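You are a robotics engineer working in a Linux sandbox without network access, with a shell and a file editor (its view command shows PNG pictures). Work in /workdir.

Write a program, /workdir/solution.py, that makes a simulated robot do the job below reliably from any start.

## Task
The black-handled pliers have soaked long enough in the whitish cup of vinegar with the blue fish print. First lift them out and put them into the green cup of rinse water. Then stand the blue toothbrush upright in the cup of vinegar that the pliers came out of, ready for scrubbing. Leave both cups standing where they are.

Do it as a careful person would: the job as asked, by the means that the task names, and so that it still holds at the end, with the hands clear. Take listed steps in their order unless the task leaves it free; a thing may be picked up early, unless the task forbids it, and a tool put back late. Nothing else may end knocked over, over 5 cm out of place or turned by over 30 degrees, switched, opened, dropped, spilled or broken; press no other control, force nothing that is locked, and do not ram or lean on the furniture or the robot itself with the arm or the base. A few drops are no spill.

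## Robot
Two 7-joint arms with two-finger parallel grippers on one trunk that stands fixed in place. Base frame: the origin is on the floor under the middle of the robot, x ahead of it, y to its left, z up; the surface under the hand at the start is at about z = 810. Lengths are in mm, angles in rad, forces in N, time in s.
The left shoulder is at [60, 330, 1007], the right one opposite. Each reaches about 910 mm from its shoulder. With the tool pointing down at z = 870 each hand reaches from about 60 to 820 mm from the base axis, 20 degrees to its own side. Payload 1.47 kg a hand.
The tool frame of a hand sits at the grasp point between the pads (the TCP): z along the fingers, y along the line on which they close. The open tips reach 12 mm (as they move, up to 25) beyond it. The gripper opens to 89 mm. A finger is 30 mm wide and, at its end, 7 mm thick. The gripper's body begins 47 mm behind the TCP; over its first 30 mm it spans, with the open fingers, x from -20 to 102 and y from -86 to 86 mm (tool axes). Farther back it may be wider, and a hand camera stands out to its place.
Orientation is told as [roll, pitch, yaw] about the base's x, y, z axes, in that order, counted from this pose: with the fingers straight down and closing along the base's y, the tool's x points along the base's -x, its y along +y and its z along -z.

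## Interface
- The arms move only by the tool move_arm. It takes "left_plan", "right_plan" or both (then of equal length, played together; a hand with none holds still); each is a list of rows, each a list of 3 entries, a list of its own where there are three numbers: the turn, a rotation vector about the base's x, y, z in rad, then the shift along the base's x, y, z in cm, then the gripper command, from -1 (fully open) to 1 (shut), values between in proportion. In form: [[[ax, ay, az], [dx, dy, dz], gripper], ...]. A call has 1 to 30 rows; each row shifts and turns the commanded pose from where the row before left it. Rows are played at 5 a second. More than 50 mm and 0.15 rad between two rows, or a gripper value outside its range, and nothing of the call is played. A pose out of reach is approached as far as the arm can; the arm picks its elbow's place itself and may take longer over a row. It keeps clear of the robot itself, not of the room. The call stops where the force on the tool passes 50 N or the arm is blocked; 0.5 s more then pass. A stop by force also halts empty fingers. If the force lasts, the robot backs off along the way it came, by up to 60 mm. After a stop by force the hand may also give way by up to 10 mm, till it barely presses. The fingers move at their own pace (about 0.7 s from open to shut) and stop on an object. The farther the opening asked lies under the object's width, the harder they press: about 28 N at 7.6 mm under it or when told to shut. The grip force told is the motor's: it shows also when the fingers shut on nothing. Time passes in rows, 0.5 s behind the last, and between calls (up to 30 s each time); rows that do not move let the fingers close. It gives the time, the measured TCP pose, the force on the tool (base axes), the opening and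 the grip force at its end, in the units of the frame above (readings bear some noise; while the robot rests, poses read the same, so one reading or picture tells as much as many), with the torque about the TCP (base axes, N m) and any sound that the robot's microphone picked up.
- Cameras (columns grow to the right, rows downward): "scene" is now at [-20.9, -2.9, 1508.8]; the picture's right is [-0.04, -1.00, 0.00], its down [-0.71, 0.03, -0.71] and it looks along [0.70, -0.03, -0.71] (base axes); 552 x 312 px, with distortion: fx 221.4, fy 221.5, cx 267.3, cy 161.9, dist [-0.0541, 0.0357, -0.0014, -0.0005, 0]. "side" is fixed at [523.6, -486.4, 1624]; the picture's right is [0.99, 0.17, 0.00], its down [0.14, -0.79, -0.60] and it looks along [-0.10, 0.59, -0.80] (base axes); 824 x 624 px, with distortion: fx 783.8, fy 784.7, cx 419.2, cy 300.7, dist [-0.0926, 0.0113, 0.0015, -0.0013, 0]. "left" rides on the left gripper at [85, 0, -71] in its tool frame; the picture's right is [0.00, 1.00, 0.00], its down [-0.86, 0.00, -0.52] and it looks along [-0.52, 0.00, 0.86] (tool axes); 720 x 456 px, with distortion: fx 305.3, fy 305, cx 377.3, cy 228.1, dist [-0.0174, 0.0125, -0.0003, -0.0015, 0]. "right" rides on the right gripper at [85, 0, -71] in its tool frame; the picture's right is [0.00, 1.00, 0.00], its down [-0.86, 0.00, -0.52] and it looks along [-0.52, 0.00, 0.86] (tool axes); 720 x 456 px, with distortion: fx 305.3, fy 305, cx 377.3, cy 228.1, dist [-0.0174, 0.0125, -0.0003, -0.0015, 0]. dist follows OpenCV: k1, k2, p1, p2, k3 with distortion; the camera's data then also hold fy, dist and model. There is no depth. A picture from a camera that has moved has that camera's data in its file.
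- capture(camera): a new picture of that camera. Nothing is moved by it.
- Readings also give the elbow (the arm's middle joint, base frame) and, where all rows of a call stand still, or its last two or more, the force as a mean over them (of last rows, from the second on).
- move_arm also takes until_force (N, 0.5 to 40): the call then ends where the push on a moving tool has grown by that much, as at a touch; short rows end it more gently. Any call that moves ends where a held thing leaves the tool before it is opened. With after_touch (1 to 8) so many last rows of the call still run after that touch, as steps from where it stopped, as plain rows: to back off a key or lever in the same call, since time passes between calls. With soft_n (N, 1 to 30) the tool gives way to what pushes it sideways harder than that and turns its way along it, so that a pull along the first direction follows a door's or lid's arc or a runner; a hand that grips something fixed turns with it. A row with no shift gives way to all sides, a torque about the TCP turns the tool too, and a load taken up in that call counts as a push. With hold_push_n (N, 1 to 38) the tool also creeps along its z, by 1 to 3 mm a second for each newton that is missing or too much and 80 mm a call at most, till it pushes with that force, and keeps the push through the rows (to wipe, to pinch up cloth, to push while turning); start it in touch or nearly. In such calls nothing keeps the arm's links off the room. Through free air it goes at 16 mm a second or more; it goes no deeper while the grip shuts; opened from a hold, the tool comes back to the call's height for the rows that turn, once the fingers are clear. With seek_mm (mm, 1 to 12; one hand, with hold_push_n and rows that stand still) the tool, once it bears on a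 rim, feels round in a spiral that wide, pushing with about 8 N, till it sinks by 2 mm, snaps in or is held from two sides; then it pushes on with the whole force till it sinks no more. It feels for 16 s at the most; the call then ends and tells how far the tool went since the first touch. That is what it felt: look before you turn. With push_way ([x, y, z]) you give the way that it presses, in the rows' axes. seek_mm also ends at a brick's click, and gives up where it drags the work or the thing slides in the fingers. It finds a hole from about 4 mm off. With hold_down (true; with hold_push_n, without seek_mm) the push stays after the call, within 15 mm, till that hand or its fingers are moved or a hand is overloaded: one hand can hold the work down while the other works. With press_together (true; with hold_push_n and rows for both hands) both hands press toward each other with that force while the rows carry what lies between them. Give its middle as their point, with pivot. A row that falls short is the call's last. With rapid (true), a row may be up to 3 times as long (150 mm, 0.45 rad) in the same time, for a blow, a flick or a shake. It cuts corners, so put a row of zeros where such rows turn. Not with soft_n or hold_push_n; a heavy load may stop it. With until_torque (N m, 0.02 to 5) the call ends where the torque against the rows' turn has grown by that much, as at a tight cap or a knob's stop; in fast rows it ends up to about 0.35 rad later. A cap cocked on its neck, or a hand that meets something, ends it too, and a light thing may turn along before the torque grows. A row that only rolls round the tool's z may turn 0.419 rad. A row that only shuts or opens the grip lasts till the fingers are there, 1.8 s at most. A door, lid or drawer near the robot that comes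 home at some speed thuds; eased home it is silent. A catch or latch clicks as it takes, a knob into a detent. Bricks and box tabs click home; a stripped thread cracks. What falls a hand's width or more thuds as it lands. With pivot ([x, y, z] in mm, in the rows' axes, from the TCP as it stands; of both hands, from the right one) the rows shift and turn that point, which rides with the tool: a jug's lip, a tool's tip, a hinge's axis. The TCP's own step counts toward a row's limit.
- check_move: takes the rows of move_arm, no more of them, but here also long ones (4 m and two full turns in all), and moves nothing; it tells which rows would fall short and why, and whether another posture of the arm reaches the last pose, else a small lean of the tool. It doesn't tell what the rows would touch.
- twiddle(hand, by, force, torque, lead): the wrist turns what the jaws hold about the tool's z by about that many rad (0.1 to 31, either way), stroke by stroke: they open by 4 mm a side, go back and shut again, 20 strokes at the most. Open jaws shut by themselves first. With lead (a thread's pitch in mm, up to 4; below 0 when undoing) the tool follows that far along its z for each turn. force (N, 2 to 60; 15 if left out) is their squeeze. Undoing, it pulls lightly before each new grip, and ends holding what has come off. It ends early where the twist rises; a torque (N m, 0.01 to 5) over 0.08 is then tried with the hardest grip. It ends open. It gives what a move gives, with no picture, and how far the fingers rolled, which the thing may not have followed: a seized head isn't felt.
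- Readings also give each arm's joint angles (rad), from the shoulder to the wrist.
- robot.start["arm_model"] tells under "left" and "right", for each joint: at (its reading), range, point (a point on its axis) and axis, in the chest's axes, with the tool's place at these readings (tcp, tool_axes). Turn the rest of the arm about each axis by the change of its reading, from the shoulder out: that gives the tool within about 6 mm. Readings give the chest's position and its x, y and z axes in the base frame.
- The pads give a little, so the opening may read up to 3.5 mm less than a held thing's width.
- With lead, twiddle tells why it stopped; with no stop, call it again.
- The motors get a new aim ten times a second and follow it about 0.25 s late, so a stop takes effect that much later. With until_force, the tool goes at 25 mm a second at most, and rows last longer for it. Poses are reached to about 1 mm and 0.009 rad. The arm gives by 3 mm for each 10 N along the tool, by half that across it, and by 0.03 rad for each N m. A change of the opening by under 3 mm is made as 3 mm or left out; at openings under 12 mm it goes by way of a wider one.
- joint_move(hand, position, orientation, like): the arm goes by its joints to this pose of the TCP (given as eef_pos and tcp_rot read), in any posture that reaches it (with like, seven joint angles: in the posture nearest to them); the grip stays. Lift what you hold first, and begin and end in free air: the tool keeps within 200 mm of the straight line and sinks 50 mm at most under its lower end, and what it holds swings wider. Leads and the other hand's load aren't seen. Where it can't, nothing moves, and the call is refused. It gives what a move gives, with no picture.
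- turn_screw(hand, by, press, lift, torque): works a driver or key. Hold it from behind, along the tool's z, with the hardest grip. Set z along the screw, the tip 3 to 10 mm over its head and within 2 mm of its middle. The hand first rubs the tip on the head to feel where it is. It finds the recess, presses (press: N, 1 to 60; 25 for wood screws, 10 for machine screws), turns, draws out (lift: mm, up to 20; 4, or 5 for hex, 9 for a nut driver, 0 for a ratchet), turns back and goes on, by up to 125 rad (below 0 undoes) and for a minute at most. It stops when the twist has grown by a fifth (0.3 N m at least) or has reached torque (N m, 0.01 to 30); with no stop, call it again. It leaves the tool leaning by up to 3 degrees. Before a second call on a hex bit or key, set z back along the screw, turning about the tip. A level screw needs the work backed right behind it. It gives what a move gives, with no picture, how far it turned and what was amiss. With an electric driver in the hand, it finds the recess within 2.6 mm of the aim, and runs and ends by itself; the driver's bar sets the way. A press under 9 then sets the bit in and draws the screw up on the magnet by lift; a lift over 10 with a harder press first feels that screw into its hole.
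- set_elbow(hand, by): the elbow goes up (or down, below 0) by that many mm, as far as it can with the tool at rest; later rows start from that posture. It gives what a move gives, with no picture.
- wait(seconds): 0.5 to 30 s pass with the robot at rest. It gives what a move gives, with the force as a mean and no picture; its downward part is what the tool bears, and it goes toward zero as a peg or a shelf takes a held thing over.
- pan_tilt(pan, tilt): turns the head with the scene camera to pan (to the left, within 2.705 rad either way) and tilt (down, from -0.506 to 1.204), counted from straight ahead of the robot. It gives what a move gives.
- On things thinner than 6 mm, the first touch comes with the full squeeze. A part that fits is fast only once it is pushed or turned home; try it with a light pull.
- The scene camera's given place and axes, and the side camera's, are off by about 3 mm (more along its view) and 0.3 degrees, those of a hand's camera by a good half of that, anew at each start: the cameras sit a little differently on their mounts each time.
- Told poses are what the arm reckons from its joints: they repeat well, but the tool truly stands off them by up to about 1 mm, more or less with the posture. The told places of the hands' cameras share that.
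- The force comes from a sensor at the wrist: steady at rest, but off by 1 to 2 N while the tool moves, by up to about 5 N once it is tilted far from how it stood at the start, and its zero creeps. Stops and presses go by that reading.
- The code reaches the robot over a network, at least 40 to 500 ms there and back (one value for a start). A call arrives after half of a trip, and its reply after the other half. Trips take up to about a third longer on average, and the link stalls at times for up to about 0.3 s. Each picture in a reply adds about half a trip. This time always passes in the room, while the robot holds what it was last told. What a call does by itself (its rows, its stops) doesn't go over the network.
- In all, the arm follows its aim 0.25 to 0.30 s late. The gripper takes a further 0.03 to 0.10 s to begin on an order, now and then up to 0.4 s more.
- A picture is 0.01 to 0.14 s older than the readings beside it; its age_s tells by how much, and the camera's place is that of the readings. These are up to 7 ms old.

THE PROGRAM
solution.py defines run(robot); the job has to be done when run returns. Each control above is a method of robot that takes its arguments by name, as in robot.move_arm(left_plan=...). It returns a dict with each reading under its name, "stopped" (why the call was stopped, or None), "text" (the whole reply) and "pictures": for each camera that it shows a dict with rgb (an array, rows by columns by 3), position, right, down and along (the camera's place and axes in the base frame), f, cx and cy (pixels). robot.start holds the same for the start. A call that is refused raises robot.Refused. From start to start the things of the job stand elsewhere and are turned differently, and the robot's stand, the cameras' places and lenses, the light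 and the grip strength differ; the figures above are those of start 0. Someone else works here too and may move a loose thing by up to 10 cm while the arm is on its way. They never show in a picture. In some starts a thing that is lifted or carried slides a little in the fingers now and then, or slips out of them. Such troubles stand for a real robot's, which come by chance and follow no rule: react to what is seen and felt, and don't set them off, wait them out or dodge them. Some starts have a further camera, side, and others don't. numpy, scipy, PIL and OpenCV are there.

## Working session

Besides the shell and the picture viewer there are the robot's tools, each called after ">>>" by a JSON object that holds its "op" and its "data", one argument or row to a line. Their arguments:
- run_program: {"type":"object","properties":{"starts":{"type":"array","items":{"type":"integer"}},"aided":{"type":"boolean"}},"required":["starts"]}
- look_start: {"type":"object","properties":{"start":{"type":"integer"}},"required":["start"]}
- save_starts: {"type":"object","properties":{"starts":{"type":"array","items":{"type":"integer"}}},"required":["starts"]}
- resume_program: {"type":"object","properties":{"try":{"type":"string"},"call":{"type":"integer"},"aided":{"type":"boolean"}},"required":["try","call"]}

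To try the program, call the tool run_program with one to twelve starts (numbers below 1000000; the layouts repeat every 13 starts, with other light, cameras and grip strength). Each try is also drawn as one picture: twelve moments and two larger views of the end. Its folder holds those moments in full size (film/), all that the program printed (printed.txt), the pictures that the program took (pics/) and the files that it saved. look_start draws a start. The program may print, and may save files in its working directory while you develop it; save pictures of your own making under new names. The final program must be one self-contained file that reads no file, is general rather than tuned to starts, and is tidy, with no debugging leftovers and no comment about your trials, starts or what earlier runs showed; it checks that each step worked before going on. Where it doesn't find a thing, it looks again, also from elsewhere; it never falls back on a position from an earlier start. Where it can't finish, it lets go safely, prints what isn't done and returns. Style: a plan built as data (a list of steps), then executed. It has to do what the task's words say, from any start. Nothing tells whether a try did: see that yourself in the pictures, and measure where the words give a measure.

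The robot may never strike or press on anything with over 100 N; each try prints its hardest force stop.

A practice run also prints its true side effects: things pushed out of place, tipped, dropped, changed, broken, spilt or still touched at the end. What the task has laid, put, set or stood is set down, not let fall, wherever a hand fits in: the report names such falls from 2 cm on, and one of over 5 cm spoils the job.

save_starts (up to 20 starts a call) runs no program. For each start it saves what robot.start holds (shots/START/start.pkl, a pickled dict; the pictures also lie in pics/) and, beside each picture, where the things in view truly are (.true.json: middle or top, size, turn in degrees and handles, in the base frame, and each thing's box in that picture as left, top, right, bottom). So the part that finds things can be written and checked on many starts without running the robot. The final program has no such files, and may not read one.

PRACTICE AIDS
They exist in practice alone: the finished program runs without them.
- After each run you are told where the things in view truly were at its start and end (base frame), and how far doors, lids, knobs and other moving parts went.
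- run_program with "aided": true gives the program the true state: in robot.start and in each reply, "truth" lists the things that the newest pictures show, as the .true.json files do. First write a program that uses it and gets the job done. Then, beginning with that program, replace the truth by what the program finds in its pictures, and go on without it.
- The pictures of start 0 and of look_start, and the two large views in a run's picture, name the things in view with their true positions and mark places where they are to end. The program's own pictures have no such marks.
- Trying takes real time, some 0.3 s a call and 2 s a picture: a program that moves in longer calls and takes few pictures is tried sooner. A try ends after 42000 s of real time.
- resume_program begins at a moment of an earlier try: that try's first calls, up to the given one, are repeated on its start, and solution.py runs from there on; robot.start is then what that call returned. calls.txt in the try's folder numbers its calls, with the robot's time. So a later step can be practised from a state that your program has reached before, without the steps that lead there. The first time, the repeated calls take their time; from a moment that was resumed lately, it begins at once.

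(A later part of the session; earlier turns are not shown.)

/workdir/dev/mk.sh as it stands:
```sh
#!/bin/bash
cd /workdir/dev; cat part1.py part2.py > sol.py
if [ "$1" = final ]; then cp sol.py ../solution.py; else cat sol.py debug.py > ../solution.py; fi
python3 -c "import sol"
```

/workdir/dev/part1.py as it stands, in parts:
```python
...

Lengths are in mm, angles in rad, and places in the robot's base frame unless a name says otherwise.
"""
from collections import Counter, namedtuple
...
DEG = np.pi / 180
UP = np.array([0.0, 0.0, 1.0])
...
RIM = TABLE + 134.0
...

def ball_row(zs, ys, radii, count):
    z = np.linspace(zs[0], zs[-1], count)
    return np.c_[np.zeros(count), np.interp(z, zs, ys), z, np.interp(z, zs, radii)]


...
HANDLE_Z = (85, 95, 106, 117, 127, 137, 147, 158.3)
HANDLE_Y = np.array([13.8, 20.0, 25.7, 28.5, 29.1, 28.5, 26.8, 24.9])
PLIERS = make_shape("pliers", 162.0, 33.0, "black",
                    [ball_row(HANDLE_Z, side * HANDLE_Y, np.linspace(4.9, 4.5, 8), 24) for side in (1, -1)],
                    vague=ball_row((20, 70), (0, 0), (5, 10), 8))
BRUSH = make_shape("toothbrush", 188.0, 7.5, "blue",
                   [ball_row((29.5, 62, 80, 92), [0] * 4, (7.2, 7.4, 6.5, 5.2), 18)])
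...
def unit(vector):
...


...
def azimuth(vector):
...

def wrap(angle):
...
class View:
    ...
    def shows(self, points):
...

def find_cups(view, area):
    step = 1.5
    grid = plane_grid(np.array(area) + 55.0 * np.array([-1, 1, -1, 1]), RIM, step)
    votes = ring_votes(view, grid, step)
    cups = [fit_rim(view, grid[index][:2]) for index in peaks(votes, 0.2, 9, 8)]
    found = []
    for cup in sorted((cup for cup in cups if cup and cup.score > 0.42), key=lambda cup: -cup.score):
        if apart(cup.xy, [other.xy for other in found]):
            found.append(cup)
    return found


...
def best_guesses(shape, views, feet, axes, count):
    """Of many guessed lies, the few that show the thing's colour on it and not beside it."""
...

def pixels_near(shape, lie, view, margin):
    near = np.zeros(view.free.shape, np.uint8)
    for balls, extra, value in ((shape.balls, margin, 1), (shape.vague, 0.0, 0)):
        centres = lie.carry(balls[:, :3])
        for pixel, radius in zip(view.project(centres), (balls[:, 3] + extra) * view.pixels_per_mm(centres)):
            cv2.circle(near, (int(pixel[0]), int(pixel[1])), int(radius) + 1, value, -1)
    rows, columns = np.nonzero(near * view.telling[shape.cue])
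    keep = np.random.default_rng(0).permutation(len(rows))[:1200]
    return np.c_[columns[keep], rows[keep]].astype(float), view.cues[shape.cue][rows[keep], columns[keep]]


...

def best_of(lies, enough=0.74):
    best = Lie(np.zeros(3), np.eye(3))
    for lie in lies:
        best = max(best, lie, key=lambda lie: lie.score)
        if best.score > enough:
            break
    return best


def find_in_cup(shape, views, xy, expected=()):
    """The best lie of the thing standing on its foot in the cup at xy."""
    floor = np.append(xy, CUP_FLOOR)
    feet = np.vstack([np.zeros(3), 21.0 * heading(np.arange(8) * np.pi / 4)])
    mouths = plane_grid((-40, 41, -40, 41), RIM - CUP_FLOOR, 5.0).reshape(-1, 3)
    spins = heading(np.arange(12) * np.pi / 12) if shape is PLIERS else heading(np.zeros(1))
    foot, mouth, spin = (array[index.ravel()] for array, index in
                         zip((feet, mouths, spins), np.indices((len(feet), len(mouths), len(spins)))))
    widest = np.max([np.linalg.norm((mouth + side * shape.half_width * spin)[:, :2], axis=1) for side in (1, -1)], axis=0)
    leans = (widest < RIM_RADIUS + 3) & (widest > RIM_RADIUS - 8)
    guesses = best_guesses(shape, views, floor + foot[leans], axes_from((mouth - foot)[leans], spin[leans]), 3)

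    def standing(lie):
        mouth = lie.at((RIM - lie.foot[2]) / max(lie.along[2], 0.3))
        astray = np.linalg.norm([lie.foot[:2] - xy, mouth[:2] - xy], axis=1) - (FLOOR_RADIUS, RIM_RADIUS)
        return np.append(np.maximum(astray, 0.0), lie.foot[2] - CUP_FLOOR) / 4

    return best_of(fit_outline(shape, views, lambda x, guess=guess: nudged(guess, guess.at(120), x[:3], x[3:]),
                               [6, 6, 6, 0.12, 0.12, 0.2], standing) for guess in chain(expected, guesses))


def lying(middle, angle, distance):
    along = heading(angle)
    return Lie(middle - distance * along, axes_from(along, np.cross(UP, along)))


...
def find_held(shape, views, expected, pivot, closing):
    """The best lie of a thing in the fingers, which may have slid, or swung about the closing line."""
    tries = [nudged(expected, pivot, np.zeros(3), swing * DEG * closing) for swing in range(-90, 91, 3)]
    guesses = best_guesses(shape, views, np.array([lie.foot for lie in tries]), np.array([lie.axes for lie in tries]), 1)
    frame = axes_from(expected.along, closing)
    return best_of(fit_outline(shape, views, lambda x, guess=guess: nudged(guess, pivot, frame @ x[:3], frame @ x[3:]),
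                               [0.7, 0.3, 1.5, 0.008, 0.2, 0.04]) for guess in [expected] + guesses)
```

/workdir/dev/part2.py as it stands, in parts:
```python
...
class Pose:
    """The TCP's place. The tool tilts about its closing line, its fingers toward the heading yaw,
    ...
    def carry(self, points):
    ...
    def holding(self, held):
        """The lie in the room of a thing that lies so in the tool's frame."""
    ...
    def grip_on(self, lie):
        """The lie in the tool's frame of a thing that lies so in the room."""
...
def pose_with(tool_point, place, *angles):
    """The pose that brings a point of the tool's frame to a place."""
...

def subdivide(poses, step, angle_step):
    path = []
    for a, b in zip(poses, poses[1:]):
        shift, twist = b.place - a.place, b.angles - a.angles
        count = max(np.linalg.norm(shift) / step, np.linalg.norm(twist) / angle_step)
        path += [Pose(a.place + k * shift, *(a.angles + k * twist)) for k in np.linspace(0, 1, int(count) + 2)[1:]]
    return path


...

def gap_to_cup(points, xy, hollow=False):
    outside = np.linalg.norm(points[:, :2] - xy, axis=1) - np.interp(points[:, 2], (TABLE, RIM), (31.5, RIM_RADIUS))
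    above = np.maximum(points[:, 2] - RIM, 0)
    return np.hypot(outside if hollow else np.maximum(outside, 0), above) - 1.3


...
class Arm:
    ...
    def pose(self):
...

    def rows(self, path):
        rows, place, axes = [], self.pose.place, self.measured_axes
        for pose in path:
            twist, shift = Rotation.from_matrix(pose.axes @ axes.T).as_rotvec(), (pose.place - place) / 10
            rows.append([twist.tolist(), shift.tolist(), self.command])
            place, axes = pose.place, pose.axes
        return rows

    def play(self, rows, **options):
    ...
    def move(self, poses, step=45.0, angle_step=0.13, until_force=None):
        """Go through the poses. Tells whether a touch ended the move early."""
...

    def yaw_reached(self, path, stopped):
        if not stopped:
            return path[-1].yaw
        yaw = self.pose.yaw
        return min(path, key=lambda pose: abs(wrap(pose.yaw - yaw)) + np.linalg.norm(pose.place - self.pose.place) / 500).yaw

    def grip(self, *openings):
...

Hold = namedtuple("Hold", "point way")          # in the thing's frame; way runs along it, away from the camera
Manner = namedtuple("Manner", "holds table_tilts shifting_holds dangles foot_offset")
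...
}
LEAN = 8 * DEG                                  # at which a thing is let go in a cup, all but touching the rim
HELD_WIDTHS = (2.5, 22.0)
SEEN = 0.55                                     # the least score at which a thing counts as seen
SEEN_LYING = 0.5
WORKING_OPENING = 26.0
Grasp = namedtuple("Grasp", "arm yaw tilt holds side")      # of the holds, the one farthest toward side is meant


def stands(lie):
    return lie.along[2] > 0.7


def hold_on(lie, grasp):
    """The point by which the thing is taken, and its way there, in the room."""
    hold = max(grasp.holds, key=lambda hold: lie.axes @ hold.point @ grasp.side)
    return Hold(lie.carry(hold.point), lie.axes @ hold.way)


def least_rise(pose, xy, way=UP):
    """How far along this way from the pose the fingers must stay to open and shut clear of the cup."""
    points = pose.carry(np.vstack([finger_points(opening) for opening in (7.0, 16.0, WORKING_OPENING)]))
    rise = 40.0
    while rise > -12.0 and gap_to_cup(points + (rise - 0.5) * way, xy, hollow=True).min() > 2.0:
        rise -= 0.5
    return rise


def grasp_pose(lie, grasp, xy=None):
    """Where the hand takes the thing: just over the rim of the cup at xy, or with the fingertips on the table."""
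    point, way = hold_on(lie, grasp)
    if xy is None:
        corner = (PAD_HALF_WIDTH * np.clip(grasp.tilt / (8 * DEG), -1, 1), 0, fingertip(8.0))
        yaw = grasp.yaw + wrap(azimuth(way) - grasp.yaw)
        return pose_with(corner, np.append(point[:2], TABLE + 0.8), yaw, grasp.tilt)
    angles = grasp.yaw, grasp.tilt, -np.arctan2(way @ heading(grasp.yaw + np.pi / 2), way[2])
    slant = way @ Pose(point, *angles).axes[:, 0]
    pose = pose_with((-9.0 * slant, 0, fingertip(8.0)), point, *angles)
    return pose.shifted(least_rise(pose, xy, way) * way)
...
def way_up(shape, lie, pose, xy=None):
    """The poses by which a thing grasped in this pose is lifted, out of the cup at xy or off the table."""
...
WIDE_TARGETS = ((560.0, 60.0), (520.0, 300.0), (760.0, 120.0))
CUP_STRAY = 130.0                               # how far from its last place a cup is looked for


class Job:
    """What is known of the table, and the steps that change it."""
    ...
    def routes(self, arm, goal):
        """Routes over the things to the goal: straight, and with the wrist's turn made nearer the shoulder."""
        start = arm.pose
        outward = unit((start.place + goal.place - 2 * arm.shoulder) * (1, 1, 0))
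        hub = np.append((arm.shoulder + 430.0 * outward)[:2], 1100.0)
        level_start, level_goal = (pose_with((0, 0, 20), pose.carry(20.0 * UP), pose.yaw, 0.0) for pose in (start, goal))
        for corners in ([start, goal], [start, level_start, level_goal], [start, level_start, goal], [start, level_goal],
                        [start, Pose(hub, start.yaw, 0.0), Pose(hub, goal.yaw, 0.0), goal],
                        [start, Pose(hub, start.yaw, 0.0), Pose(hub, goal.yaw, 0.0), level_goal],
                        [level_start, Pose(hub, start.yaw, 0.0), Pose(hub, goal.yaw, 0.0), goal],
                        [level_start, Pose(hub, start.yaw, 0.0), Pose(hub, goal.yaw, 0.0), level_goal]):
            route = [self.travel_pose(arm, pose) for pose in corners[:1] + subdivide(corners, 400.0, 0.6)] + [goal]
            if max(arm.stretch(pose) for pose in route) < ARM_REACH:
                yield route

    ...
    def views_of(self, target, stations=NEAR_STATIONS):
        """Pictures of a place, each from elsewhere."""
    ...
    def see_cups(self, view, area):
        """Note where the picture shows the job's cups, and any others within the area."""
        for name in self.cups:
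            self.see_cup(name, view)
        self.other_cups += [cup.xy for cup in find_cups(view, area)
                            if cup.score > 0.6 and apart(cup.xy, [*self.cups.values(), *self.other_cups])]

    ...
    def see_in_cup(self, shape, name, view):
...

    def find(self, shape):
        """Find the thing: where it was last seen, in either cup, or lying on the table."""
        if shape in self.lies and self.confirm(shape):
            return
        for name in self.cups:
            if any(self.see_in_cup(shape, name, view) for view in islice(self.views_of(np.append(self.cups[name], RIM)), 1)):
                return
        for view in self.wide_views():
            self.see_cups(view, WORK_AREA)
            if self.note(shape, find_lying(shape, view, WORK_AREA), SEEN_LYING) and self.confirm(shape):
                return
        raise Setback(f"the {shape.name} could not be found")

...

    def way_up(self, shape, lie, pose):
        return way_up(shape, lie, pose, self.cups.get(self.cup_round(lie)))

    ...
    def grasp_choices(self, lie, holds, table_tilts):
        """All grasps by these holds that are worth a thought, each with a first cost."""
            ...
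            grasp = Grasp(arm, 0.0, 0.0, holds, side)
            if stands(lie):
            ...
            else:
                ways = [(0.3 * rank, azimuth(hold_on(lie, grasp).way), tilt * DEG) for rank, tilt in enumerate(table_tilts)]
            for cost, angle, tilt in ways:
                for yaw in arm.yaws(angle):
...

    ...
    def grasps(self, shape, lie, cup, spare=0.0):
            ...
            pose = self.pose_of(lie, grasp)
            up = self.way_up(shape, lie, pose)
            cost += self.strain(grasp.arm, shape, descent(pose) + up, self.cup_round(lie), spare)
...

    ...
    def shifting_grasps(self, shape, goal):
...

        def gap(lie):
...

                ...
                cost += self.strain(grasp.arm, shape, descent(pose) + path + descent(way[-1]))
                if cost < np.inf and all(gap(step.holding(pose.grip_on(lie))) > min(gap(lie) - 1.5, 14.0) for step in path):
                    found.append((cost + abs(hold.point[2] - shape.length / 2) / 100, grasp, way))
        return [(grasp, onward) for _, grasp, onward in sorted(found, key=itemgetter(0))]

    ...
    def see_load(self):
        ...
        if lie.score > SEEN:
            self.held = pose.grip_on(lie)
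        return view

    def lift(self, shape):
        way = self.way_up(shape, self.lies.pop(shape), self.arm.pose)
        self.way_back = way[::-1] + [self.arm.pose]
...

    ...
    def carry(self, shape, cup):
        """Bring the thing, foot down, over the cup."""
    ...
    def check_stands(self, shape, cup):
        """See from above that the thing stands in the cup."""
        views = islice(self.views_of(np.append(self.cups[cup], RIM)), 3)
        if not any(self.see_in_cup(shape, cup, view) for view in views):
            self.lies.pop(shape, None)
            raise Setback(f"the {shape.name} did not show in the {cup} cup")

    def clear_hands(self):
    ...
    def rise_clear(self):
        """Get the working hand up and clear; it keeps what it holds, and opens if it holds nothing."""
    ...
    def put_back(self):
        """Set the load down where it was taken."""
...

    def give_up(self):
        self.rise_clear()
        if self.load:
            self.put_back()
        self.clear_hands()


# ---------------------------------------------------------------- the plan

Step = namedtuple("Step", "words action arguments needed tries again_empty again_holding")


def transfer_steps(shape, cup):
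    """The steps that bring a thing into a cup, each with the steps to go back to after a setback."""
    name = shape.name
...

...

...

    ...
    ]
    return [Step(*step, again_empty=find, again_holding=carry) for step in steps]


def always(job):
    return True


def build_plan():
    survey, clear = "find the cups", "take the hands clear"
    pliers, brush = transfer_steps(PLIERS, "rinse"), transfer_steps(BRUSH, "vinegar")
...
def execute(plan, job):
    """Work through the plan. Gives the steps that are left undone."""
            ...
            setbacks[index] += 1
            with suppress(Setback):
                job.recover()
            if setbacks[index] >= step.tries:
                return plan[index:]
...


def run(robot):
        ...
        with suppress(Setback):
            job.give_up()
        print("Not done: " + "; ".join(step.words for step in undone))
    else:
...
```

```bash
cd /workdir/dev; python3 - <<'E'
def rep(a,b):
    global s
    assert s.count(a)==1,(s.count(a),a)
    s=s.replace(a,b)
s=open('part1.py').read()
rep('''Lengths are in mm, angles in rad, and places in the robot's base frame unless a name says otherwise.
''','''The hands' cameras find the cups by their rims, and the pliers and the toothbrush by fitting their outlines.
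build_plan() lists the steps; execute() works through them and goes back where one did not work out.
Lengths are in mm, angles in rad, and places in the robot's base frame unless a name says otherwise.
''')
rep('''    widest = np.max([np.linalg.norm((mouth + side * shape.half_width * spin)[:, :2], axis=1) for side in (1, -1)], axis=0)
''','''    sides = np.array([mouth + side * shape.half_width * spin for side in (1, -1)])
    widest = np.linalg.norm(sides[..., :2], axis=2).max(axis=0)
''')
rep('''    guesses = best_guesses(shape, views, np.array([lie.foot for lie in tries]), np.array([lie.axes for lie in tries]), 1)
''','''    feet, axes = np.array([lie.foot for lie in tries]), np.array([lie.axes for lie in tries])
    guesses = best_guesses(shape, views, feet, axes, 1)
''')
rep('''def ball_row(zs, ys, radii, count):
''','''def ball_row(zs, ys, radii, count):
    """Evenly spaced balls along a line that is given by its y and radius at a few z."""
''')
rep('''def lying(middle, angle, distance):
''','''def lying(middle, angle, distance):
    """The flat lie with this heading that has the point at this distance from its foot at middle."""
''')
rep('''def pixels_near(shape, lie, view, margin):
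''','''def pixels_near(shape, lie, view, margin):
    """A sample of the pixels on and round the thing, and how much of its colour each shows."""
''')
rep('''def find_cups(view, area):
''','''def find_cups(view, area):
    """The cups that stand in the area, the clearest first."""
''')
rep('''def best_of(lies, enough=0.74):
''','''def best_of(lies, enough=0.74):
    """The lie with the highest score; the search ends at one that is good enough."""
''')
open('part1.py','w').write(s)

s=open('part2.py').read()
rep('''        yaw = self.pose.yaw
        return min(path, key=lambda pose: abs(wrap(pose.yaw - yaw)) + np.linalg.norm(pose.place - self.pose.place) / 500).yaw
''','''        now = self.pose
        return min(path, key=lambda pose: abs(wrap(pose.yaw - now.yaw))
                   + np.linalg.norm(pose.place - now.place) / 500).yaw
''')
a=s.index('Hold = namedtuple("Hold"'); b=s.index('def stands(lie):')
s=s[:a]+'''LEAN = 8 * DEG                                  # at which a thing is let go in a cup, all but touching the rim
WORKING_OPENING = 26.0
HELD_WIDTHS = (2.5, 22.0)                       # the fingers hold something where they stop between these

Hold = namedtuple("Hold", "point way")          # in the thing's frame; way runs along it, away from the camera
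Grasp = namedtuple("Grasp", "arm yaw tilt holds side")      # of the holds, the one farthest toward side is meant


@dataclass(frozen=True)
class Manner:
    """How a thing is handled."""
    holds: list                                 # near its top, so that the fingers stay out of the cup
    table_tilts: tuple                          # the hand's tilts in degrees for taking it off the table, best first
    shifting_holds: list                        # for moving it over the table
    dangles: bool                               # whether its weight may swing it in the fingers
    foot_offset: float                          # how far off the middle of the cup's floor its foot is set


def handle_holds(z, slope, end=1):
    """Holds on either handle of the pliers, at this distance from their nose."""
    y = np.interp(z, HANDLE_Z, HANDLE_Y)
    return [Hold(np.array([0.0, y * side, z]), end * unit(np.array([0.0, slope * side, 1.0]))) for side in (1, -1)]


MANNERS = {
    PLIERS: Manner(holds=handle_holds(150.0, -0.17),
                   table_tilts=(-8, -15, -22),
                   shifting_holds=[*handle_holds(120.0, 0.1), *handle_holds(120.0, 0.1, -1), Hold(20.0 * UP, -UP)],
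                   dangles=True, foot_offset=4.0),
    BRUSH: Manner(holds=[Hold(162.0 * UP, UP)],
                  table_tilts=(-15, -22, -30, -8, -38, -45),
                  shifting_holds=[Hold(z * UP, UP if z > 60 else -UP) for z in (162, 130, 100, 70, 50, 20)],
                  dangles=False, foot_offset=14.0),
}


'''+s[b:]
rep('''CUP_STRAY = 130.0                               # how far from its last place a cup is looked for
''','''CUP_STRAY = 130.0                               # how far from its last place a cup is looked for
SEEN = 0.55                                     # the least score at which a thing counts as seen
SEEN_LYING = 0.5
''')
rep('''        level_start, level_goal = (pose_with((0, 0, 20), pose.carry(20.0 * UP), pose.yaw, 0.0) for pose in (start, goal))
        for corners in ([start, goal], [start, level_start, level_goal], [start, level_start, goal], [start, level_goal],
                        [start, Pose(hub, start.yaw, 0.0), Pose(hub, goal.yaw, 0.0), goal],
                        [start, Pose(hub, start.yaw, 0.0), Pose(hub, goal.yaw, 0.0), level_goal],
                        [level_start, Pose(hub, start.yaw, 0.0), Pose(hub, goal.yaw, 0.0), goal],
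                        [level_start, Pose(hub, start.yaw, 0.0), Pose(hub, goal.yaw, 0.0), level_goal]):
''','''        level_start, level_goal = (pose_with(20.0 * UP, pose.carry(20.0 * UP), pose.yaw, 0.0) for pose in (start, goal))
        straight = [[start, goal], [start, level_start, level_goal], [start, level_start, goal], [start, level_goal]]
        by_hub = [[first, Pose(hub, start.yaw, 0.0), Pose(hub, goal.yaw, 0.0), last]
                  for first, last in product((start, level_start), (goal, level_goal))]
        for corners in straight + by_hub:
''')
rep('''        for name in self.cups:
            if any(self.see_in_cup(shape, name, view) for view in islice(self.views_of(np.append(self.cups[name], RIM)), 1)):
                return
''','''        if any(self.look_into(shape, name, 1) for name in self.cups):
            return
''')
rep('''    def find(self, shape):
''','''    def look_into(self, shape, cup, looks):
        """Whether the thing shows in the cup in one of so many pictures from above."""
        views = self.views_of(np.append(self.cups[cup], RIM))
        return any(self.see_in_cup(shape, cup, view) for view in islice(views, looks))

    def find(self, shape):
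''')
rep('''        views = islice(self.views_of(np.append(self.cups[cup], RIM)), 3)
        if not any(self.see_in_cup(shape, cup, view) for view in views):
''','''        if not self.look_into(shape, cup, 3):
''')
rep('''                ways = [(0.3 * rank, azimuth(hold_on(lie, grasp).way), tilt * DEG) for rank, tilt in enumerate(table_tilts)]
''','''                along = azimuth(hold_on(lie, grasp).way)
                ways = [(0.3 * rank, along, tilt * DEG) for rank, tilt in enumerate(table_tilts)]
''')
rep('''                if cost < np.inf and all(gap(step.holding(pose.grip_on(lie))) > min(gap(lie) - 1.5, 14.0) for step in path):
''','''                held = pose.grip_on(lie)
                if cost < np.inf and all(gap(step.holding(held)) > min(gap(lie) - 1.5, 14.0) for step in path):
''')
rep("    def way_up(self, shape, lie, pose):\n","    def lift_poses(self, shape, lie, pose):\n")
rep("up = self.way_up(shape, lie, pose)","up = self.lift_poses(shape, lie, pose)")
rep("way = self.way_up(shape, self.lies.pop(shape), self.arm.pose)","way = self.lift_poses(shape, self.lies.pop(shape), self.arm.pose)")
rep('''    def give_up(self):
        self.rise_clear()
        if self.load:
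            self.put_back()
        self.clear_hands()
''','''    def give_up(self):
        """Set down what is held and take the hands clear."""
        for _ in range(3):
            with suppress(Setback):
                self.rise_clear()
                if self.load:
                    self.put_back()
                self.clear_hands()
                return
''')
rep('''        with suppress(Setback):
            job.give_up()
''','''        job.give_up()
''')
rep('''def transfer_steps(shape, cup):
''','''def always(job):
    return True


def transfer_steps(shape, cup):
''')
rep('''    return [Step(*step, again_empty=find, again_holding=carry) for step in steps]


def always(job):
    return True
''','''    return [Step(*step, again_empty=find, again_holding=carry) for step in steps]
''')
rep('''Step = namedtuple("Step", "words action arguments needed tries again_empty again_holding")
''','''# A step runs if it is needed. After a setback the plan goes on at the step named for an empty or a holding hand.
Step = namedtuple("Step", "words action arguments needed tries again_empty again_holding")
''')
rep('''    def yaw_reached(self, path, stopped):
''','''    def yaw_reached(self, path, stopped):
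        """The yaw, counted on through full turns, at which a move along the path ended."""
''')
rep('''    def rows(self, path):
''','''    def rows(self, path):
        """The rows of move_arm that lead from the present pose along the path."""
''')
rep('''def subdivide(poses, step, angle_step):
''','''def subdivide(poses, step, angle_step):
    """The path from the first pose through the others, in steps no longer than these."""
''')
rep('''def gap_to_cup(points, xy, hollow=False):
''','''def gap_to_cup(points, xy, hollow=False):
    """Each point's distance from the cup at xy; from its wall alone if hollow."""
''')
open('part2.py','w').write(s)
E
awk 'length>120{print FILENAME": "FNR": "length}' part1.py part2.py; ./mk.sh; sed -n 150,205p part2.py
```

```text
        for pose in path:
            twist, shift = Rotation.from_matrix(pose.axes @ axes.T).as_rotvec(), (pose.place - place) / 10
            rows.append([twist.tolist(), shift.tolist(), self.command])
            place, axes = pose.place, pose.axes
        return rows

    def play(self, rows, **options):
        try:
            reply = self.robot.move_arm(**{f"{self.side}_plan": rows}, **options)
        except self.robot.Refused as refusal:
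            raise Setback(f"the {self.side} arm refused a move: {refusal}") from refusal
        self.readings.update(reply)
        return reply["stopped"]

    def can_follow(self, poses):
        rows = self.rows(subdivide([self.pose] + poses, 400.0, 0.6))
        try:
            return "short" not in self.robot.check_move(**{f"{self.side}_plan": rows})["text"]
        except self.robot.Refused:
            return False

    def move(self, poses, step=45.0, angle_step=0.13, until_force=None):
        """Go through the poses. Tells whether a touch ended the move early."""
        path = subdivide([self.pose] + poses, step, angle_step)
        options = {"until_force": until_force} if until_force else {}
        while path:
            part, path = path[:30], path[30:]
            rows = self.rows(part)
            twist, shift, _ = rows[0]
            if np.linalg.norm(twist) > 0.148 or np.linalg.norm(shift) > 4.9:
                count = int(max(np.linalg.norm(twist) / 0.12, np.linalg.norm(shift) / 4.0)) + 1
                first = [[value / count for value in twist], [value / count for value in shift], self.command]
                path = part[31 - count:] + path
                part = part[:31 - count]
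                rows = [first] * count + rows[1:len(part)]
            stopped = self.play(rows, **options)
            self.yaw = self.yaw_reached(part, stopped)
            if stopped and until_force and "as much as was asked" in stopped:
                return True
            if stopped:
                raise Setback(f"the {self.side} arm was stopped: {stopped}")
            miss = Rotation.from_matrix(part[-1].axes @ self.measured_axes.T).magnitude()
            if np.linalg.norm(self.pose.place - part[-1].place) > 8.0 or miss > 0.08:
                raise Setback(f"the {self.side} arm fell short of its pose")
        return False

    def yaw_reached(self, path, stopped):
        """The yaw, counted on through full turns, at which a move along the path ended."""
        if not stopped:
            return path[-1].yaw
        now = self.pose
        return min(path, key=lambda pose: abs(wrap(pose.yaw - now.yaw))
                   + np.linalg.norm(pose.place - now.place) / 500).yaw

    def grip(self, *openings):
        """Bring the fingers to each of these openings in turn."""
```

```bash
cd /workdir/dev; python3 - <<'E'
s=open('part2.py').read()
a=s.index('        path = subdivide([self.pose] + poses, step, angle_step)\n        options'); b=s.index('            self.yaw = self.yaw_reached(part, stopped)')
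s=s[:a]+'''        options = {"until_force": until_force} if until_force else {}
        while poses:
            path = subdivide([self.pose] + poses, step, angle_step)
            part, poses = path[:30], path[30:]
            stopped = self.play(self.rows(part), **options)
'''+s[b:]
s=s.replace("def move(self, poses, step=45.0, angle_step=0.13,","def move(self, poses, step=45.0, angle_step=0.125,")
open('part2.py','w').write(s)
E
./mk.sh; sed -n 171,188p part2.py
```

```text
    def move(self, poses, step=45.0, angle_step=0.125, until_force=None):
        """Go through the poses. Tells whether a touch ended the move early."""
        options = {"until_force": until_force} if until_force else {}
        while poses:
            path = subdivide([self.pose] + poses, step, angle_step)
            part, poses = path[:30], path[30:]
            stopped = self.play(self.rows(part), **options)
            self.yaw = self.yaw_reached(part, stopped)
            if stopped and until_force and "as much as was asked" in stopped:
                return True
            if stopped:
                raise Setback(f"the {self.side} arm was stopped: {stopped}")
            miss = Rotation.from_matrix(part[-1].axes @ self.measured_axes.T).magnitude()
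            if np.linalg.norm(self.pose.place - part[-1].place) > 8.0 or miss > 0.08:
                raise Setback(f"the {self.side} arm fell short of its pose")
        return False

    def yaw_reached(self, path, stopped):
```

>>> {"op": "run_program", "data": {
  "starts": [64,65,66,67,68,69,70,71,72,73,74,75],
  "aided": true
}}

```text
start 64: the program ran to its end; ended at 151 s after 87 calls; force stops 0; side effects: none; picture: runs/025_start64/film.png
truly, at the start (base frame, mm): long-nose pliers middle [726.0, 104.0, 889.0], turned -155.0 degrees; rinse cup middle [660.0, -174.0, 877.0], turned -153.0 degrees; blue toothbrush middle [434.0, -113.0, 818.0], turned 102.0 degrees; soak cup top [715.0, 110.0, 814.0], turned -90.0 degrees
truly, at the end (base frame, mm): long-nose pliers middle [672.0, -191.0, 893.0], turned 168.0 degrees; rinse cup middle [660.0, -174.0, 877.0], turned -153.0 degrees; blue toothbrush middle [742.0, 120.0, 907.0], turned 23.0 degrees; soak cup top [715.0, 110.0, 814.0], turned -90.0 degrees
truly, parts that move: pliers handle turns from 0 (shut) to 42 (open) degrees: -0 at the start, -0 to 0.3 on the way, 0.3 at the end
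The pliers are in the rinse cup and the toothbrush stands in the vinegar cup.

start 65: the program ran to its end; ended at 146 s after 84 calls; force stops 0; side effects: none; picture: runs/025_start65/film.png
truly, at the start (base frame, mm): long-nose pliers middle [622.0, 154.0, 889.0], turned -155.0 degrees; rinse cup middle [567.0, -144.0, 877.0], turned 76.0 degrees; blue toothbrush middle [448.0, -2.0, 818.0], turned 13.0 degrees; soak cup top [611.0, 160.0, 814.0], turned -90.0 degrees; pliers handle middle [613.0, 178.0, 893.0], turned to -0.0 degrees (shut 0.0, open 42.0)
truly, at the end (base frame, mm): long-nose pliers middle [574.0, -163.0, 893.0], turned 153.0 degrees; rinse cup middle [567.0, -144.0, 877.0], turned 76.0 degrees; blue toothbrush middle [641.0, 159.0, 907.0], turned 5.0 degrees
truly, parts that move: pliers handle turns from 0 (shut) to 42 (open) degrees: -0 at the start, -0 to 0.2 on the way, 0.2 at the end
The pliers are in the rinse cup and the toothbrush stands in the vinegar cup.

start 66: the program ran to its end; ended at 169 s after 90 calls; force stops 0; side effects: none; picture: runs/025_start66/film.png
truly, at the start (base frame, mm): long-nose pliers middle [741.0, 72.0, 889.0], turned -155.0 degrees; rinse cup middle [492.0, -301.0, 877.0], turned 39.0 degrees; blue toothbrush middle [634.0, 214.0, 818.0], turned -105.0 degrees; soak cup top [730.0, 78.0, 814.0], turned -90.0 degrees
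truly, at the end (base frame, mm): long-nose pliers middle [501.0, -319.0, 893.0], turned 159.0 degrees; rinse cup middle [492.0, -301.0, 877.0], turned 39.0 degrees; blue toothbrush middle [759.0, 79.0, 907.0], turned -8.0 degrees; soak cup top [730.0, 78.0, 814.0], turned -90.0 degrees; pliers handle middle [515.0, -297.0, 897.0], turned to 0.2 degrees (shut 0.0, open 42.0)
truly, parts that move: pliers handle turns from 0 (shut) to 42 (open) degrees: -0 at the start, -0 to 0.2 on the way, 0.2 at the end
The pliers are in the rinse cup and the toothbrush stands in the vinegar cup.

start 67: the program ran to its end; ended at 134 s after 81 calls; force stops 0; side effects: none; picture: runs/025_start67/film.png
truly, at the start (base frame, mm): long-nose pliers middle [641.0, 191.0, 889.0], turned -155.0 degrees; rinse cup middle [464.0, 18.0, 877.0], turned 54.0 degrees; blue toothbrush middle [389.0, 166.0, 818.0], turned -143.0 degrees; pliers handle middle [632.0, 215.0, 893.0], turned to -0.0 degrees (shut 0.0, open 42.0); fish print cup middle [630.0, 197.0, 877.0], turned -90.0 degrees
truly, at the end (base frame, mm): long-nose pliers middle [477.0, 3.0, 893.0], turned 177.0 degrees; rinse cup middle [464.0, 18.0, 877.0], turned 54.0 degrees; blue toothbrush middle [657.0, 197.0, 907.0], turned 3.0 degrees
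truly, parts that move: pliers handle turns from 0 (shut) to 42 (open) degrees: -0 at the start, -0 to 0.3 on the way, 0.3 at the end
The pliers are in the rinse cup and the toothbrush stands in the vinegar cup.

start 68: the program ran to its end; ended at 145 s after 81 calls; force stops 0; side effects: none; picture: runs/025_start68/film.png
truly, at the start (base frame, mm): long-nose pliers middle [691.0, 158.0, 889.0], turned -155.0 degrees; rinse cup middle [636.0, -36.0, 877.0], turned 148.0 degrees; blue toothbrush middle [513.0, 250.0, 818.0], turned 7.0 degrees; soak cup top [680.0, 164.0, 814.0], turned -90.0 degrees; pliers handle middle [682.0, 182.0, 893.0], turned to -0.0 degrees (shut 0.0, open 42.0)
truly, at the end (base frame, mm): long-nose pliers middle [652.0, -49.0, 893.0], turned 178.0 degrees; rinse cup middle [636.0, -36.0, 877.0], turned 148.0 degrees; blue toothbrush middle [708.0, 164.0, 907.0], turned 0.0 degrees
truly, parts that move: pliers handle turns from 0 (shut) to 42 (open) degrees: -0 at the start, -0 to 0.4 on the way, 0.3 at the end
The pliers are in the rinse cup and the toothbrush stands in the vinegar cup.

start 69: the program ran to its end; ended at 169 s after 84 calls; force stops 0; side effects: none; picture: runs/025_start69/film.png
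truly, at the start (base frame, mm): long-nose pliers middle [691.0, 110.0, 889.0], turned -155.0 degrees; rinse cup middle [504.0, 102.0, 877.0], turned -46.0 degrees; blue toothbrush middle [432.0, -109.0, 818.0], turned 110.0 degrees; soak cup top [680.0, 116.0, 814.0], turned -90.0 degrees
truly, at the end (base frame, mm): long-nose pliers middle [525.0, 100.0, 893.0], turned -134.0 degrees; rinse cup middle [504.0, 102.0, 877.0], turned -46.0 degrees; blue toothbrush middle [706.0, 128.0, 907.0], turned 20.0 degrees
truly, parts that move: pliers handle turns from 0 (shut) to 42 (open) degrees: -0 at the start, -0 to 0.3 on the way, 0.2 at the end
The pliers are in the rinse cup and the toothbrush stands in the vinegar cup.

start 70: the program ran to its end; ended at 130 s after 83 calls; force stops 0; side effects: none; picture: runs/025_start70/film.png
truly, at the start (base frame, mm): long-nose pliers middle [715.0, 154.0, 889.0], turned -155.0 degrees; rinse cup middle [782.0, 27.0, 877.0], turned -136.0 degrees; blue toothbrush middle [536.0, 261.0, 818.0], turned -10.0 degrees; soak cup top [704.0, 160.0, 814.0], turned -90.0 degrees
truly, at the end (base frame, mm): long-nose pliers middle [796.0, 12.0, 893.0], turned 179.0 degrees; rinse cup middle [782.0, 27.0, 877.0], turned -136.0 degrees; blue toothbrush middle [732.0, 160.0, 907.0], turned 1.0 degrees; soak cup top [704.0, 160.0, 814.0], turned -90.0 degrees
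truly, parts that move: pliers handle turns from 0 (shut) to 42 (open) degrees: -0 at the start, -0 to 0.2 on the way, 0.2 at the end
The pliers are in the rinse cup and the toothbrush stands in the vinegar cup.

start 71: the program ran to its end; ended at 135 s after 79 calls; force stops 0; side effects: none; picture: runs/025_start71/film.png
truly, at the start (base frame, mm): long-nose pliers middle [691.0, 73.0, 889.0], turned -155.0 degrees; rinse cup middle [619.0, -99.0, 877.0], turned -88.0 degrees; blue toothbrush middle [598.0, 238.0, 818.0], turned -107.0 degrees; soak cup top [680.0, 79.0, 814.0], turned -90.0 degrees; pliers handle middle [682.0, 97.0, 893.0], turned to -0.0 degrees (shut 0.0, open 42.0); fish print cup middle [680.0, 79.0, 877.0], turned -90.0 degrees
truly, at the end (base frame, mm): long-nose pliers middle [629.0, -117.0, 893.0], turned 174.0 degrees; rinse cup middle [619.0, -99.0, 877.0], turned -88.0 degrees; blue toothbrush middle [707.0, 83.0, 907.0], turned 12.0 degrees
truly, parts that move: pliers handle turns from 0 (shut) to 42 (open) degrees: -0 at the start, -0 to 0.2 on the way, 0.2 at the end
The pliers are in the rinse cup and the toothbrush stands in the vinegar cup.

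start 72: the program ran to its end; ended at 139 s after 83 calls; force stops 0; side effects: none; picture: runs/025_start72/film.png
truly, at the start (base frame, mm): long-nose pliers middle [612.0, 54.0, 889.0], turned -155.0 degrees; rinse cup middle [446.0, -38.0, 877.0], turned 35.0 degrees; blue toothbrush middle [473.0, 270.0, 818.0], turned 34.0 degrees; pliers handle middle [603.0, 78.0, 893.0], turned to -0.0 degrees (shut 0.0, open 42.0); fish print cup middle [601.0, 60.0, 877.0], turned -90.0 degrees
truly, at the end (base frame, mm): long-nose pliers middle [457.0, -56.0, 893.0], turned 155.0 degrees; rinse cup middle [446.0, -38.0, 877.0], turned 35.0 degrees; blue toothbrush middle [628.0, 64.0, 907.0], turned 8.0 degrees
truly, parts that move: pliers handle turns from 0 (shut) to 42 (open) degrees: -0 at the start, -0 to 0.4 on the way, 0.4 at the end; dial turns from 0 (shut) to 355 (open) degrees: 0 at the start, 0 to 0 on the way, 0 at the end
The pliers are in the rinse cup and the toothbrush stands in the vinegar cup.

start 73: the program ran to its end; ended at 139 s after 86 calls; force stops 0; side effects: none; picture: runs/025_start73/film.png
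truly, at the start (base frame, mm): long-nose pliers middle [737.0, 54.0, 889.0], turned -155.0 degrees; rinse cup middle [458.0, -20.0, 877.0], turned -56.0 degrees; blue toothbrush middle [471.0, 135.0, 818.0], turned 24.0 degrees; soak cup top [726.0, 60.0, 814.0], turned -90.0 degrees
truly, at the end (base frame, mm): long-nose pliers middle [475.0, -33.0, 893.0], turned -167.0 degrees; rinse cup middle [458.0, -20.0, 877.0], turned -56.0 degrees; blue toothbrush middle [754.0, 65.0, 907.0], turned 17.0 degrees; soak cup top [726.0, 60.0, 814.0], turned -90.0 degrees
truly, parts that move: pliers handle turns from 0 (shut) to 42 (open) degrees: -0 at the start, -0 to 0.3 on the way, 0.3 at the end
The pliers are in the rinse cup and the toothbrush stands in the vinegar cup.

start 74: the program ran to its end; ended at 136 s after 87 calls; force stops 0; side effects: none; picture: runs/025_start74/film.png
truly, at the start (base frame, mm): long-nose pliers middle [759.0, 104.0, 889.0], turned -155.0 degrees; rinse cup middle [674.0, -112.0, 877.0], turned -38.0 degrees; blue toothbrush middle [599.0, 236.0, 818.0], turned 20.0 degrees; soak cup top [748.0, 110.0, 814.0], turned -90.0 degrees
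truly, at the end (base frame, mm): long-nose pliers middle [691.0, -123.0, 893.0], turned -180.0 degrees; rinse cup middle [674.0, -112.0, 877.0], turned -38.0 degrees; blue toothbrush middle [776.0, 104.0, 907.0], turned -7.0 degrees; soak cup top [748.0, 111.0, 814.0], turned -90.0 degrees
truly, parts that move: pliers handle turns from 0 (shut) to 42 (open) degrees: -0 at the start, -0 to 0.2 on the way, 0.2 at the end
The pliers are in the rinse cup and the toothbrush stands in the vinegar cup.

start 75: the program ran to its end; ended at 146 s after 81 calls; force stops 0; side effects: none; picture: runs/025_start75/film.png
truly, at the start (base frame, mm): long-nose pliers middle [709.0, 154.0, 889.0], turned -155.0 degrees; rinse cup middle [498.0, 37.0, 877.0], turned -95.0 degrees; blue toothbrush middle [372.0, 65.0, 818.0], turned -82.0 degrees; soak cup top [698.0, 160.0, 814.0], turned -90.0 degrees
truly, at the end (base frame, mm): long-nose pliers middle [518.0, 32.0, 893.0], turned -143.0 degrees; rinse cup middle [498.0, 37.0, 877.0], turned -95.0 degrees; blue toothbrush middle [726.0, 159.0, 907.0], turned -2.0 degrees; soak cup top [698.0, 160.0, 814.0], turned -90.0 degrees
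truly, parts that move: pliers handle turns from 0 (shut) to 42 (open) degrees: -0 at the start, -0 to 0.3 on the way, 0.3 at the end
The pliers are in the rinse cup and the toothbrush stands in the vinegar cup.
```

>>> {"op": "run_program", "data": {
  "starts": [76,77,78,79,80,81,82,83,84,85,86,87],
  "aided": true
}}

```text
start 76: the program ran to its end; ended at 169 s after 86 calls; force stops 0; side effects: none; picture: runs/026_start76/film.png
truly, at the start (base frame, mm): long-nose pliers middle [659.0, 154.0, 889.0], turned -155.0 degrees; rinse cup middle [518.0, -86.0, 877.0], turned 87.0 degrees; blue toothbrush middle [477.0, 289.0, 818.0], turned 52.0 degrees; pliers handle middle [650.0, 178.0, 893.0], turned to -0.0 degrees (shut 0.0, open 42.0)
truly, at the end (base frame, mm): long-nose pliers middle [525.0, -105.0, 893.0], turned 160.0 degrees; rinse cup middle [518.0, -86.0, 877.0], turned 87.0 degrees; blue toothbrush middle [677.0, 159.0, 907.0], turned 5.0 degrees; soak cup top [648.0, 160.0, 814.0], turned -90.0 degrees
truly, parts that move: pliers handle turns from 0 (shut) to 42 (open) degrees: -0 at the start, -0 to 0.2 on the way, 0.2 at the end
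grasp the toothbrush: the place of the toothbrush has changed
The pliers are in the rinse cup and the toothbrush stands in the vinegar cup.

start 77: the program ran to its end; ended at 158 s after 84 calls; force stops 0; side effects: none; picture: runs/026_start77/film.png
truly, at the start (base frame, mm): long-nose pliers middle [726.0, 104.0, 889.0], turned -155.0 degrees; rinse cup middle [660.0, -174.0, 877.0], turned -153.0 degrees; blue toothbrush middle [434.0, -113.0, 818.0], turned 102.0 degrees; soak cup top [715.0, 110.0, 814.0], turned -90.0 degrees
truly, at the end (base frame, mm): long-nose pliers middle [670.0, -193.0, 893.0], turned 171.0 degrees; rinse cup middle [660.0, -174.0, 877.0], turned -153.0 degrees; blue toothbrush middle [743.0, 117.0, 907.0], turned 14.0 degrees; soak cup top [715.0, 110.0, 814.0], turned -90.0 degrees
truly, parts that move: pliers handle turns from 0 (shut) to 42 (open) degrees: -0 at the start, -0 to 0.3 on the way, 0.3 at the end
The pliers are in the rinse cup and the toothbrush stands in the vinegar cup.

start 78: the program ran to its end; ended at 210 s after 98 calls; force stops 0; side effects: none; picture: runs/026_start78/film.png
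truly, at the start (base frame, mm): long-nose pliers middle [622.0, 154.0, 889.0], turned -155.0 degrees; rinse cup middle [567.0, -144.0, 877.0], turned 76.0 degrees; blue toothbrush middle [448.0, -2.0, 818.0], turned 13.0 degrees; pliers handle middle [613.0, 178.0, 893.0], turned to -0.0 degrees (shut 0.0, open 42.0); fish print cup middle [611.0, 160.0, 877.0], turned -90.0 degrees
truly, at the end (base frame, mm): long-nose pliers middle [573.0, -164.0, 893.0], turned 155.0 degrees; rinse cup middle [567.0, -145.0, 877.0], turned 78.0 degrees; blue toothbrush middle [639.0, 155.0, 907.0], turned 1.0 degrees
truly, parts that move: pliers handle turns from 0 (shut) to 42 (open) degrees: -0 at the start, -0 to 0.3 on the way, 0.3 at the end
grasp the toothbrush: the place of the toothbrush has changed
The pliers are in the rinse cup and the toothbrush stands in the vinegar cup.

start 79: the program ran to its end; ended at 308 s after 171 calls; force stops 0; side effects: none; picture: runs/026_start79/film.png
truly, at the start (base frame, mm): long-nose pliers middle [741.0, 72.0, 889.0], turned -155.0 degrees; rinse cup middle [492.0, -301.0, 877.0], turned 39.0 degrees; blue toothbrush middle [634.0, 214.0, 818.0], turned -105.0 degrees; soak cup top [730.0, 78.0, 814.0], turned -90.0 degrees
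truly, at the end (base frame, mm): long-nose pliers middle [500.0, -320.0, 893.0], turned 157.0 degrees; rinse cup middle [492.0, -301.0, 877.0], turned 39.0 degrees; blue toothbrush middle [757.0, 84.0, 907.0], turned 7.0 degrees; soak cup top [730.0, 79.0, 814.0], turned -90.0 degrees; pliers handle middle [516.0, -299.0, 897.0], turned to 0.3 degrees (shut 0.0, open 42.0)
truly, parts that move: pliers handle turns from 0 (shut) to 42 (open) degrees: -0 at the start, -0 to 0.3 on the way, 0.3 at the end
carry the toothbrush over the vinegar cup: the left arm was stopped: stopped in row 4 (left hand): the held thing left the tool; the commanded pose is now the measured one
grasp the toothbrush: the toothbrush did not show under the hand
carry the toothbrush over the vinegar cup: the left arm was stopped: stopped in row 7 (left hand): the held thing left the tool; the commanded pose is now the measured one
The pliers are in the rinse cup and the toothbrush stands in the vinegar cup.

start 80: the program ran to its end; ended at 233 s after 137 calls; force stops 0; side effects: none; picture: runs/026_start80/film.png
truly, at the start (base frame, mm): long-nose pliers middle [641.0, 191.0, 889.0], turned -155.0 degrees; rinse cup middle [464.0, 18.0, 877.0], turned 55.0 degrees; blue toothbrush middle [389.0, 166.0, 818.0], turned -143.0 degrees; soak cup top [630.0, 197.0, 814.0], turned -90.0 degrees; pliers handle middle [632.0, 215.0, 893.0], turned to -0.0 degrees (shut 0.0, open 42.0)
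truly, at the end (base frame, mm): long-nose pliers middle [478.0, 3.0, 893.0], turned 180.0 degrees; rinse cup middle [464.0, 18.0, 877.0], turned 55.0 degrees; blue toothbrush middle [657.0, 198.0, 907.0], turned -3.0 degrees; soak cup top [630.0, 197.0, 814.0], turned -90.0 degrees
truly, parts that move: pliers handle turns from 0 (shut) to 42 (open) degrees: -0 at the start, -0 to 0.3 on the way, 0.3 at the end
grasp the toothbrush: the place of the toothbrush has changed
reach over the toothbrush: no grasp of the toothbrush is in reach
make room round the toothbrush: the place of the toothbrush has changed
The pliers are in the rinse cup and the toothbrush stands in the vinegar cup.

start 81: the program ran to its end; ended at 253 s after 137 calls; force stops 0; side effects: none; picture: runs/026_start81/film.png
truly, at the start (base frame, mm): long-nose pliers middle [691.0, 158.0, 889.0], turned -155.0 degrees; rinse cup middle [636.0, -36.0, 877.0], turned 148.0 degrees; blue toothbrush middle [513.0, 250.0, 818.0], turned 7.0 degrees; soak cup top [680.0, 164.0, 814.0], turned -90.0 degrees
truly, at the end (base frame, mm): long-nose pliers middle [650.0, -50.0, 893.0], turned -177.0 degrees; rinse cup middle [636.0, -36.0, 877.0], turned 148.0 degrees; blue toothbrush middle [709.0, 164.0, 907.0], turned 0.0 degrees; soak cup top [680.0, 164.0, 814.0], turned -90.0 degrees
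truly, parts that move: pliers handle turns from 0 (shut) to 42 (open) degrees: -0 at the start, -0 to 0.4 on the way, 0.2 at the end
grasp the toothbrush: the place of the toothbrush has changed
reach over the toothbrush: no grasp of the toothbrush is in reach
make room round the toothbrush: the place of the toothbrush has changed
The pliers are in the rinse cup and the toothbrush stands in the vinegar cup.

start 82: the program ran to its end; ended at 139 s after 82 calls; force stops 0; side effects: none; picture: runs/026_start82/film.png
truly, at the start (base frame, mm): long-nose pliers middle [691.0, 110.0, 889.0], turned -155.0 degrees; rinse cup middle [504.0, 102.0, 877.0], turned -46.0 degrees; blue toothbrush middle [432.0, -109.0, 818.0], turned 110.0 degrees; soak cup top [680.0, 116.0, 814.0], turned -90.0 degrees; pliers handle middle [682.0, 134.0, 893.0], turned to -0.0 degrees (shut 0.0, open 42.0)
truly, at the end (base frame, mm): long-nose pliers middle [525.0, 100.0, 893.0], turned -136.0 degrees; rinse cup middle [504.0, 102.0, 877.0], turned -46.0 degrees; blue toothbrush middle [696.0, 138.0, 907.0], turned 58.0 degrees
truly, parts that move: pliers handle turns from 0 (shut) to 42 (open) degrees: -0 at the start, -0 to 0.3 on the way, 0.3 at the end
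The pliers are in the rinse cup and the toothbrush stands in the vinegar cup.

start 83: the program ran to its end; ended at 135 s after 81 calls; force stops 0; side effects: none; picture: runs/026_start83/film.png
truly, at the start (base frame, mm): long-nose pliers middle [715.0, 154.0, 889.0], turned -155.0 degrees; rinse cup middle [782.0, 27.0, 877.0], turned -136.0 degrees; blue toothbrush middle [536.0, 261.0, 818.0], turned -10.0 degrees; soak cup top [704.0, 160.0, 814.0], turned -90.0 degrees
truly, at the end (base frame, mm): long-nose pliers middle [797.0, 13.0, 893.0], turned 178.0 degrees; rinse cup middle [782.0, 27.0, 877.0], turned -136.0 degrees; blue toothbrush middle [734.0, 159.0, 907.0], turned 16.0 degrees
truly, parts that move: pliers handle turns from 0 (shut) to 42 (open) degrees: -0 at the start, -0 to 0.2 on the way, 0.2 at the end
The pliers are in the rinse cup and the toothbrush stands in the vinegar cup.

start 84: the program ran to its end; ended at 169 s after 90 calls; force stops 0; side effects: none; picture: runs/026_start84/film.png
truly, at the start (base frame, mm): long-nose pliers middle [691.0, 73.0, 889.0], turned -155.0 degrees; rinse cup middle [619.0, -99.0, 877.0], turned -88.0 degrees; blue toothbrush middle [598.0, 238.0, 818.0], turned -107.0 degrees; soak cup top [680.0, 79.0, 814.0], turned -90.0 degrees; pliers handle middle [682.0, 97.0, 893.0], turned to -0.0 degrees (shut 0.0, open 42.0)
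truly, at the end (base frame, mm): long-nose pliers middle [631.0, -116.0, 893.0], turned 174.0 degrees; rinse cup middle [619.0, -99.0, 877.0], turned -88.0 degrees; blue toothbrush middle [709.0, 84.0, 908.0], turned 6.0 degrees
truly, parts that move: pliers handle turns from 0 (shut) to 42 (open) degrees: -0 at the start, -0 to 0.2 on the way, 0.2 at the end
grasp the toothbrush: the toothbrush did not show under the hand
The pliers are in the rinse cup and the toothbrush stands in the vinegar cup.

start 85: the program ran to its end; ended at 151 s after 91 calls; force stops 0; side effects: none; picture: runs/026_start85/film.png
truly, at the start (base frame, mm): long-nose pliers middle [612.0, 54.0, 889.0], turned -155.0 degrees; rinse cup middle [446.0, -38.0, 877.0], turned 35.0 degrees; blue toothbrush middle [473.0, 270.0, 818.0], turned 34.0 degrees; pliers handle middle [603.0, 78.0, 893.0], turned to -0.0 degrees (shut 0.0, open 42.0); fish print cup middle [601.0, 60.0, 877.0], turned -90.0 degrees
truly, at the end (base frame, mm): long-nose pliers middle [454.0, -54.0, 892.0], turned 146.0 degrees; rinse cup middle [446.0, -39.0, 877.0], turned 36.0 degrees; blue toothbrush middle [630.0, 56.0, 907.0], turned -16.0 degrees
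truly, parts that move: pliers handle turns from 0 (shut) to 42 (open) degrees: -0 at the start, -0 to 0.3 on the way, 0.3 at the end; dial turns from 0 (shut) to 355 (open) degrees: 0 at the start, 0 to 0 on the way, 0 at the end
grasp the toothbrush: the place of the toothbrush has changed
The pliers are in the rinse cup and the toothbrush stands in the vinegar cup.

start 86: the program ran to its end; ended at 176 s after 95 calls; force stops 0; side effects: none; picture: runs/026_start86/film.png
truly, at the start (base frame, mm): long-nose pliers middle [737.0, 54.0, 889.0], turned -155.0 degrees; rinse cup middle [458.0, -20.0, 877.0], turned -56.0 degrees; blue toothbrush middle [471.0, 135.0, 818.0], turned 23.0 degrees; soak cup top [726.0, 60.0, 814.0], turned -90.0 degrees
truly, at the end (base frame, mm): long-nose pliers middle [475.0, -33.0, 893.0], turned -171.0 degrees; rinse cup middle [458.0, -20.0, 877.0], turned -56.0 degrees; blue toothbrush middle [755.0, 54.0, 907.0], turned -6.0 degrees; soak cup top [726.0, 60.0, 814.0], turned -90.0 degrees
truly, parts that move: pliers handle turns from 0 (shut) to 42 (open) degrees: -0 at the start, -0 to 0.3 on the way, 0.3 at the end
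grasp the toothbrush: the place of the toothbrush has changed
The pliers are in the rinse cup and the toothbrush stands in the vinegar cup.

start 87: the program ran to its end; ended at 159 s after 91 calls; force stops 0; side effects: none; picture: runs/026_start87/film.png
truly, at the start (base frame, mm): long-nose pliers middle [759.0, 104.0, 889.0], turned -155.0 degrees; rinse cup middle [674.0, -112.0, 877.0], turned -38.0 degrees; blue toothbrush middle [599.0, 236.0, 818.0], turned 21.0 degrees; soak cup top [748.0, 110.0, 814.0], turned -90.0 degrees
truly, at the end (base frame, mm): long-nose pliers middle [689.0, -126.0, 893.0], turned -180.0 degrees; rinse cup middle [674.0, -112.0, 877.0], turned -38.0 degrees; blue toothbrush middle [777.0, 111.0, 907.0], turned -2.0 degrees
truly, parts that move: pliers handle turns from 0 (shut) to 42 (open) degrees: -0 at the start, -0 to 0.3 on the way, 0.3 at the end
grasp the toothbrush: the toothbrush did not show under the hand
The pliers are in the rinse cup and the toothbrush stands in the vinegar cup.
```

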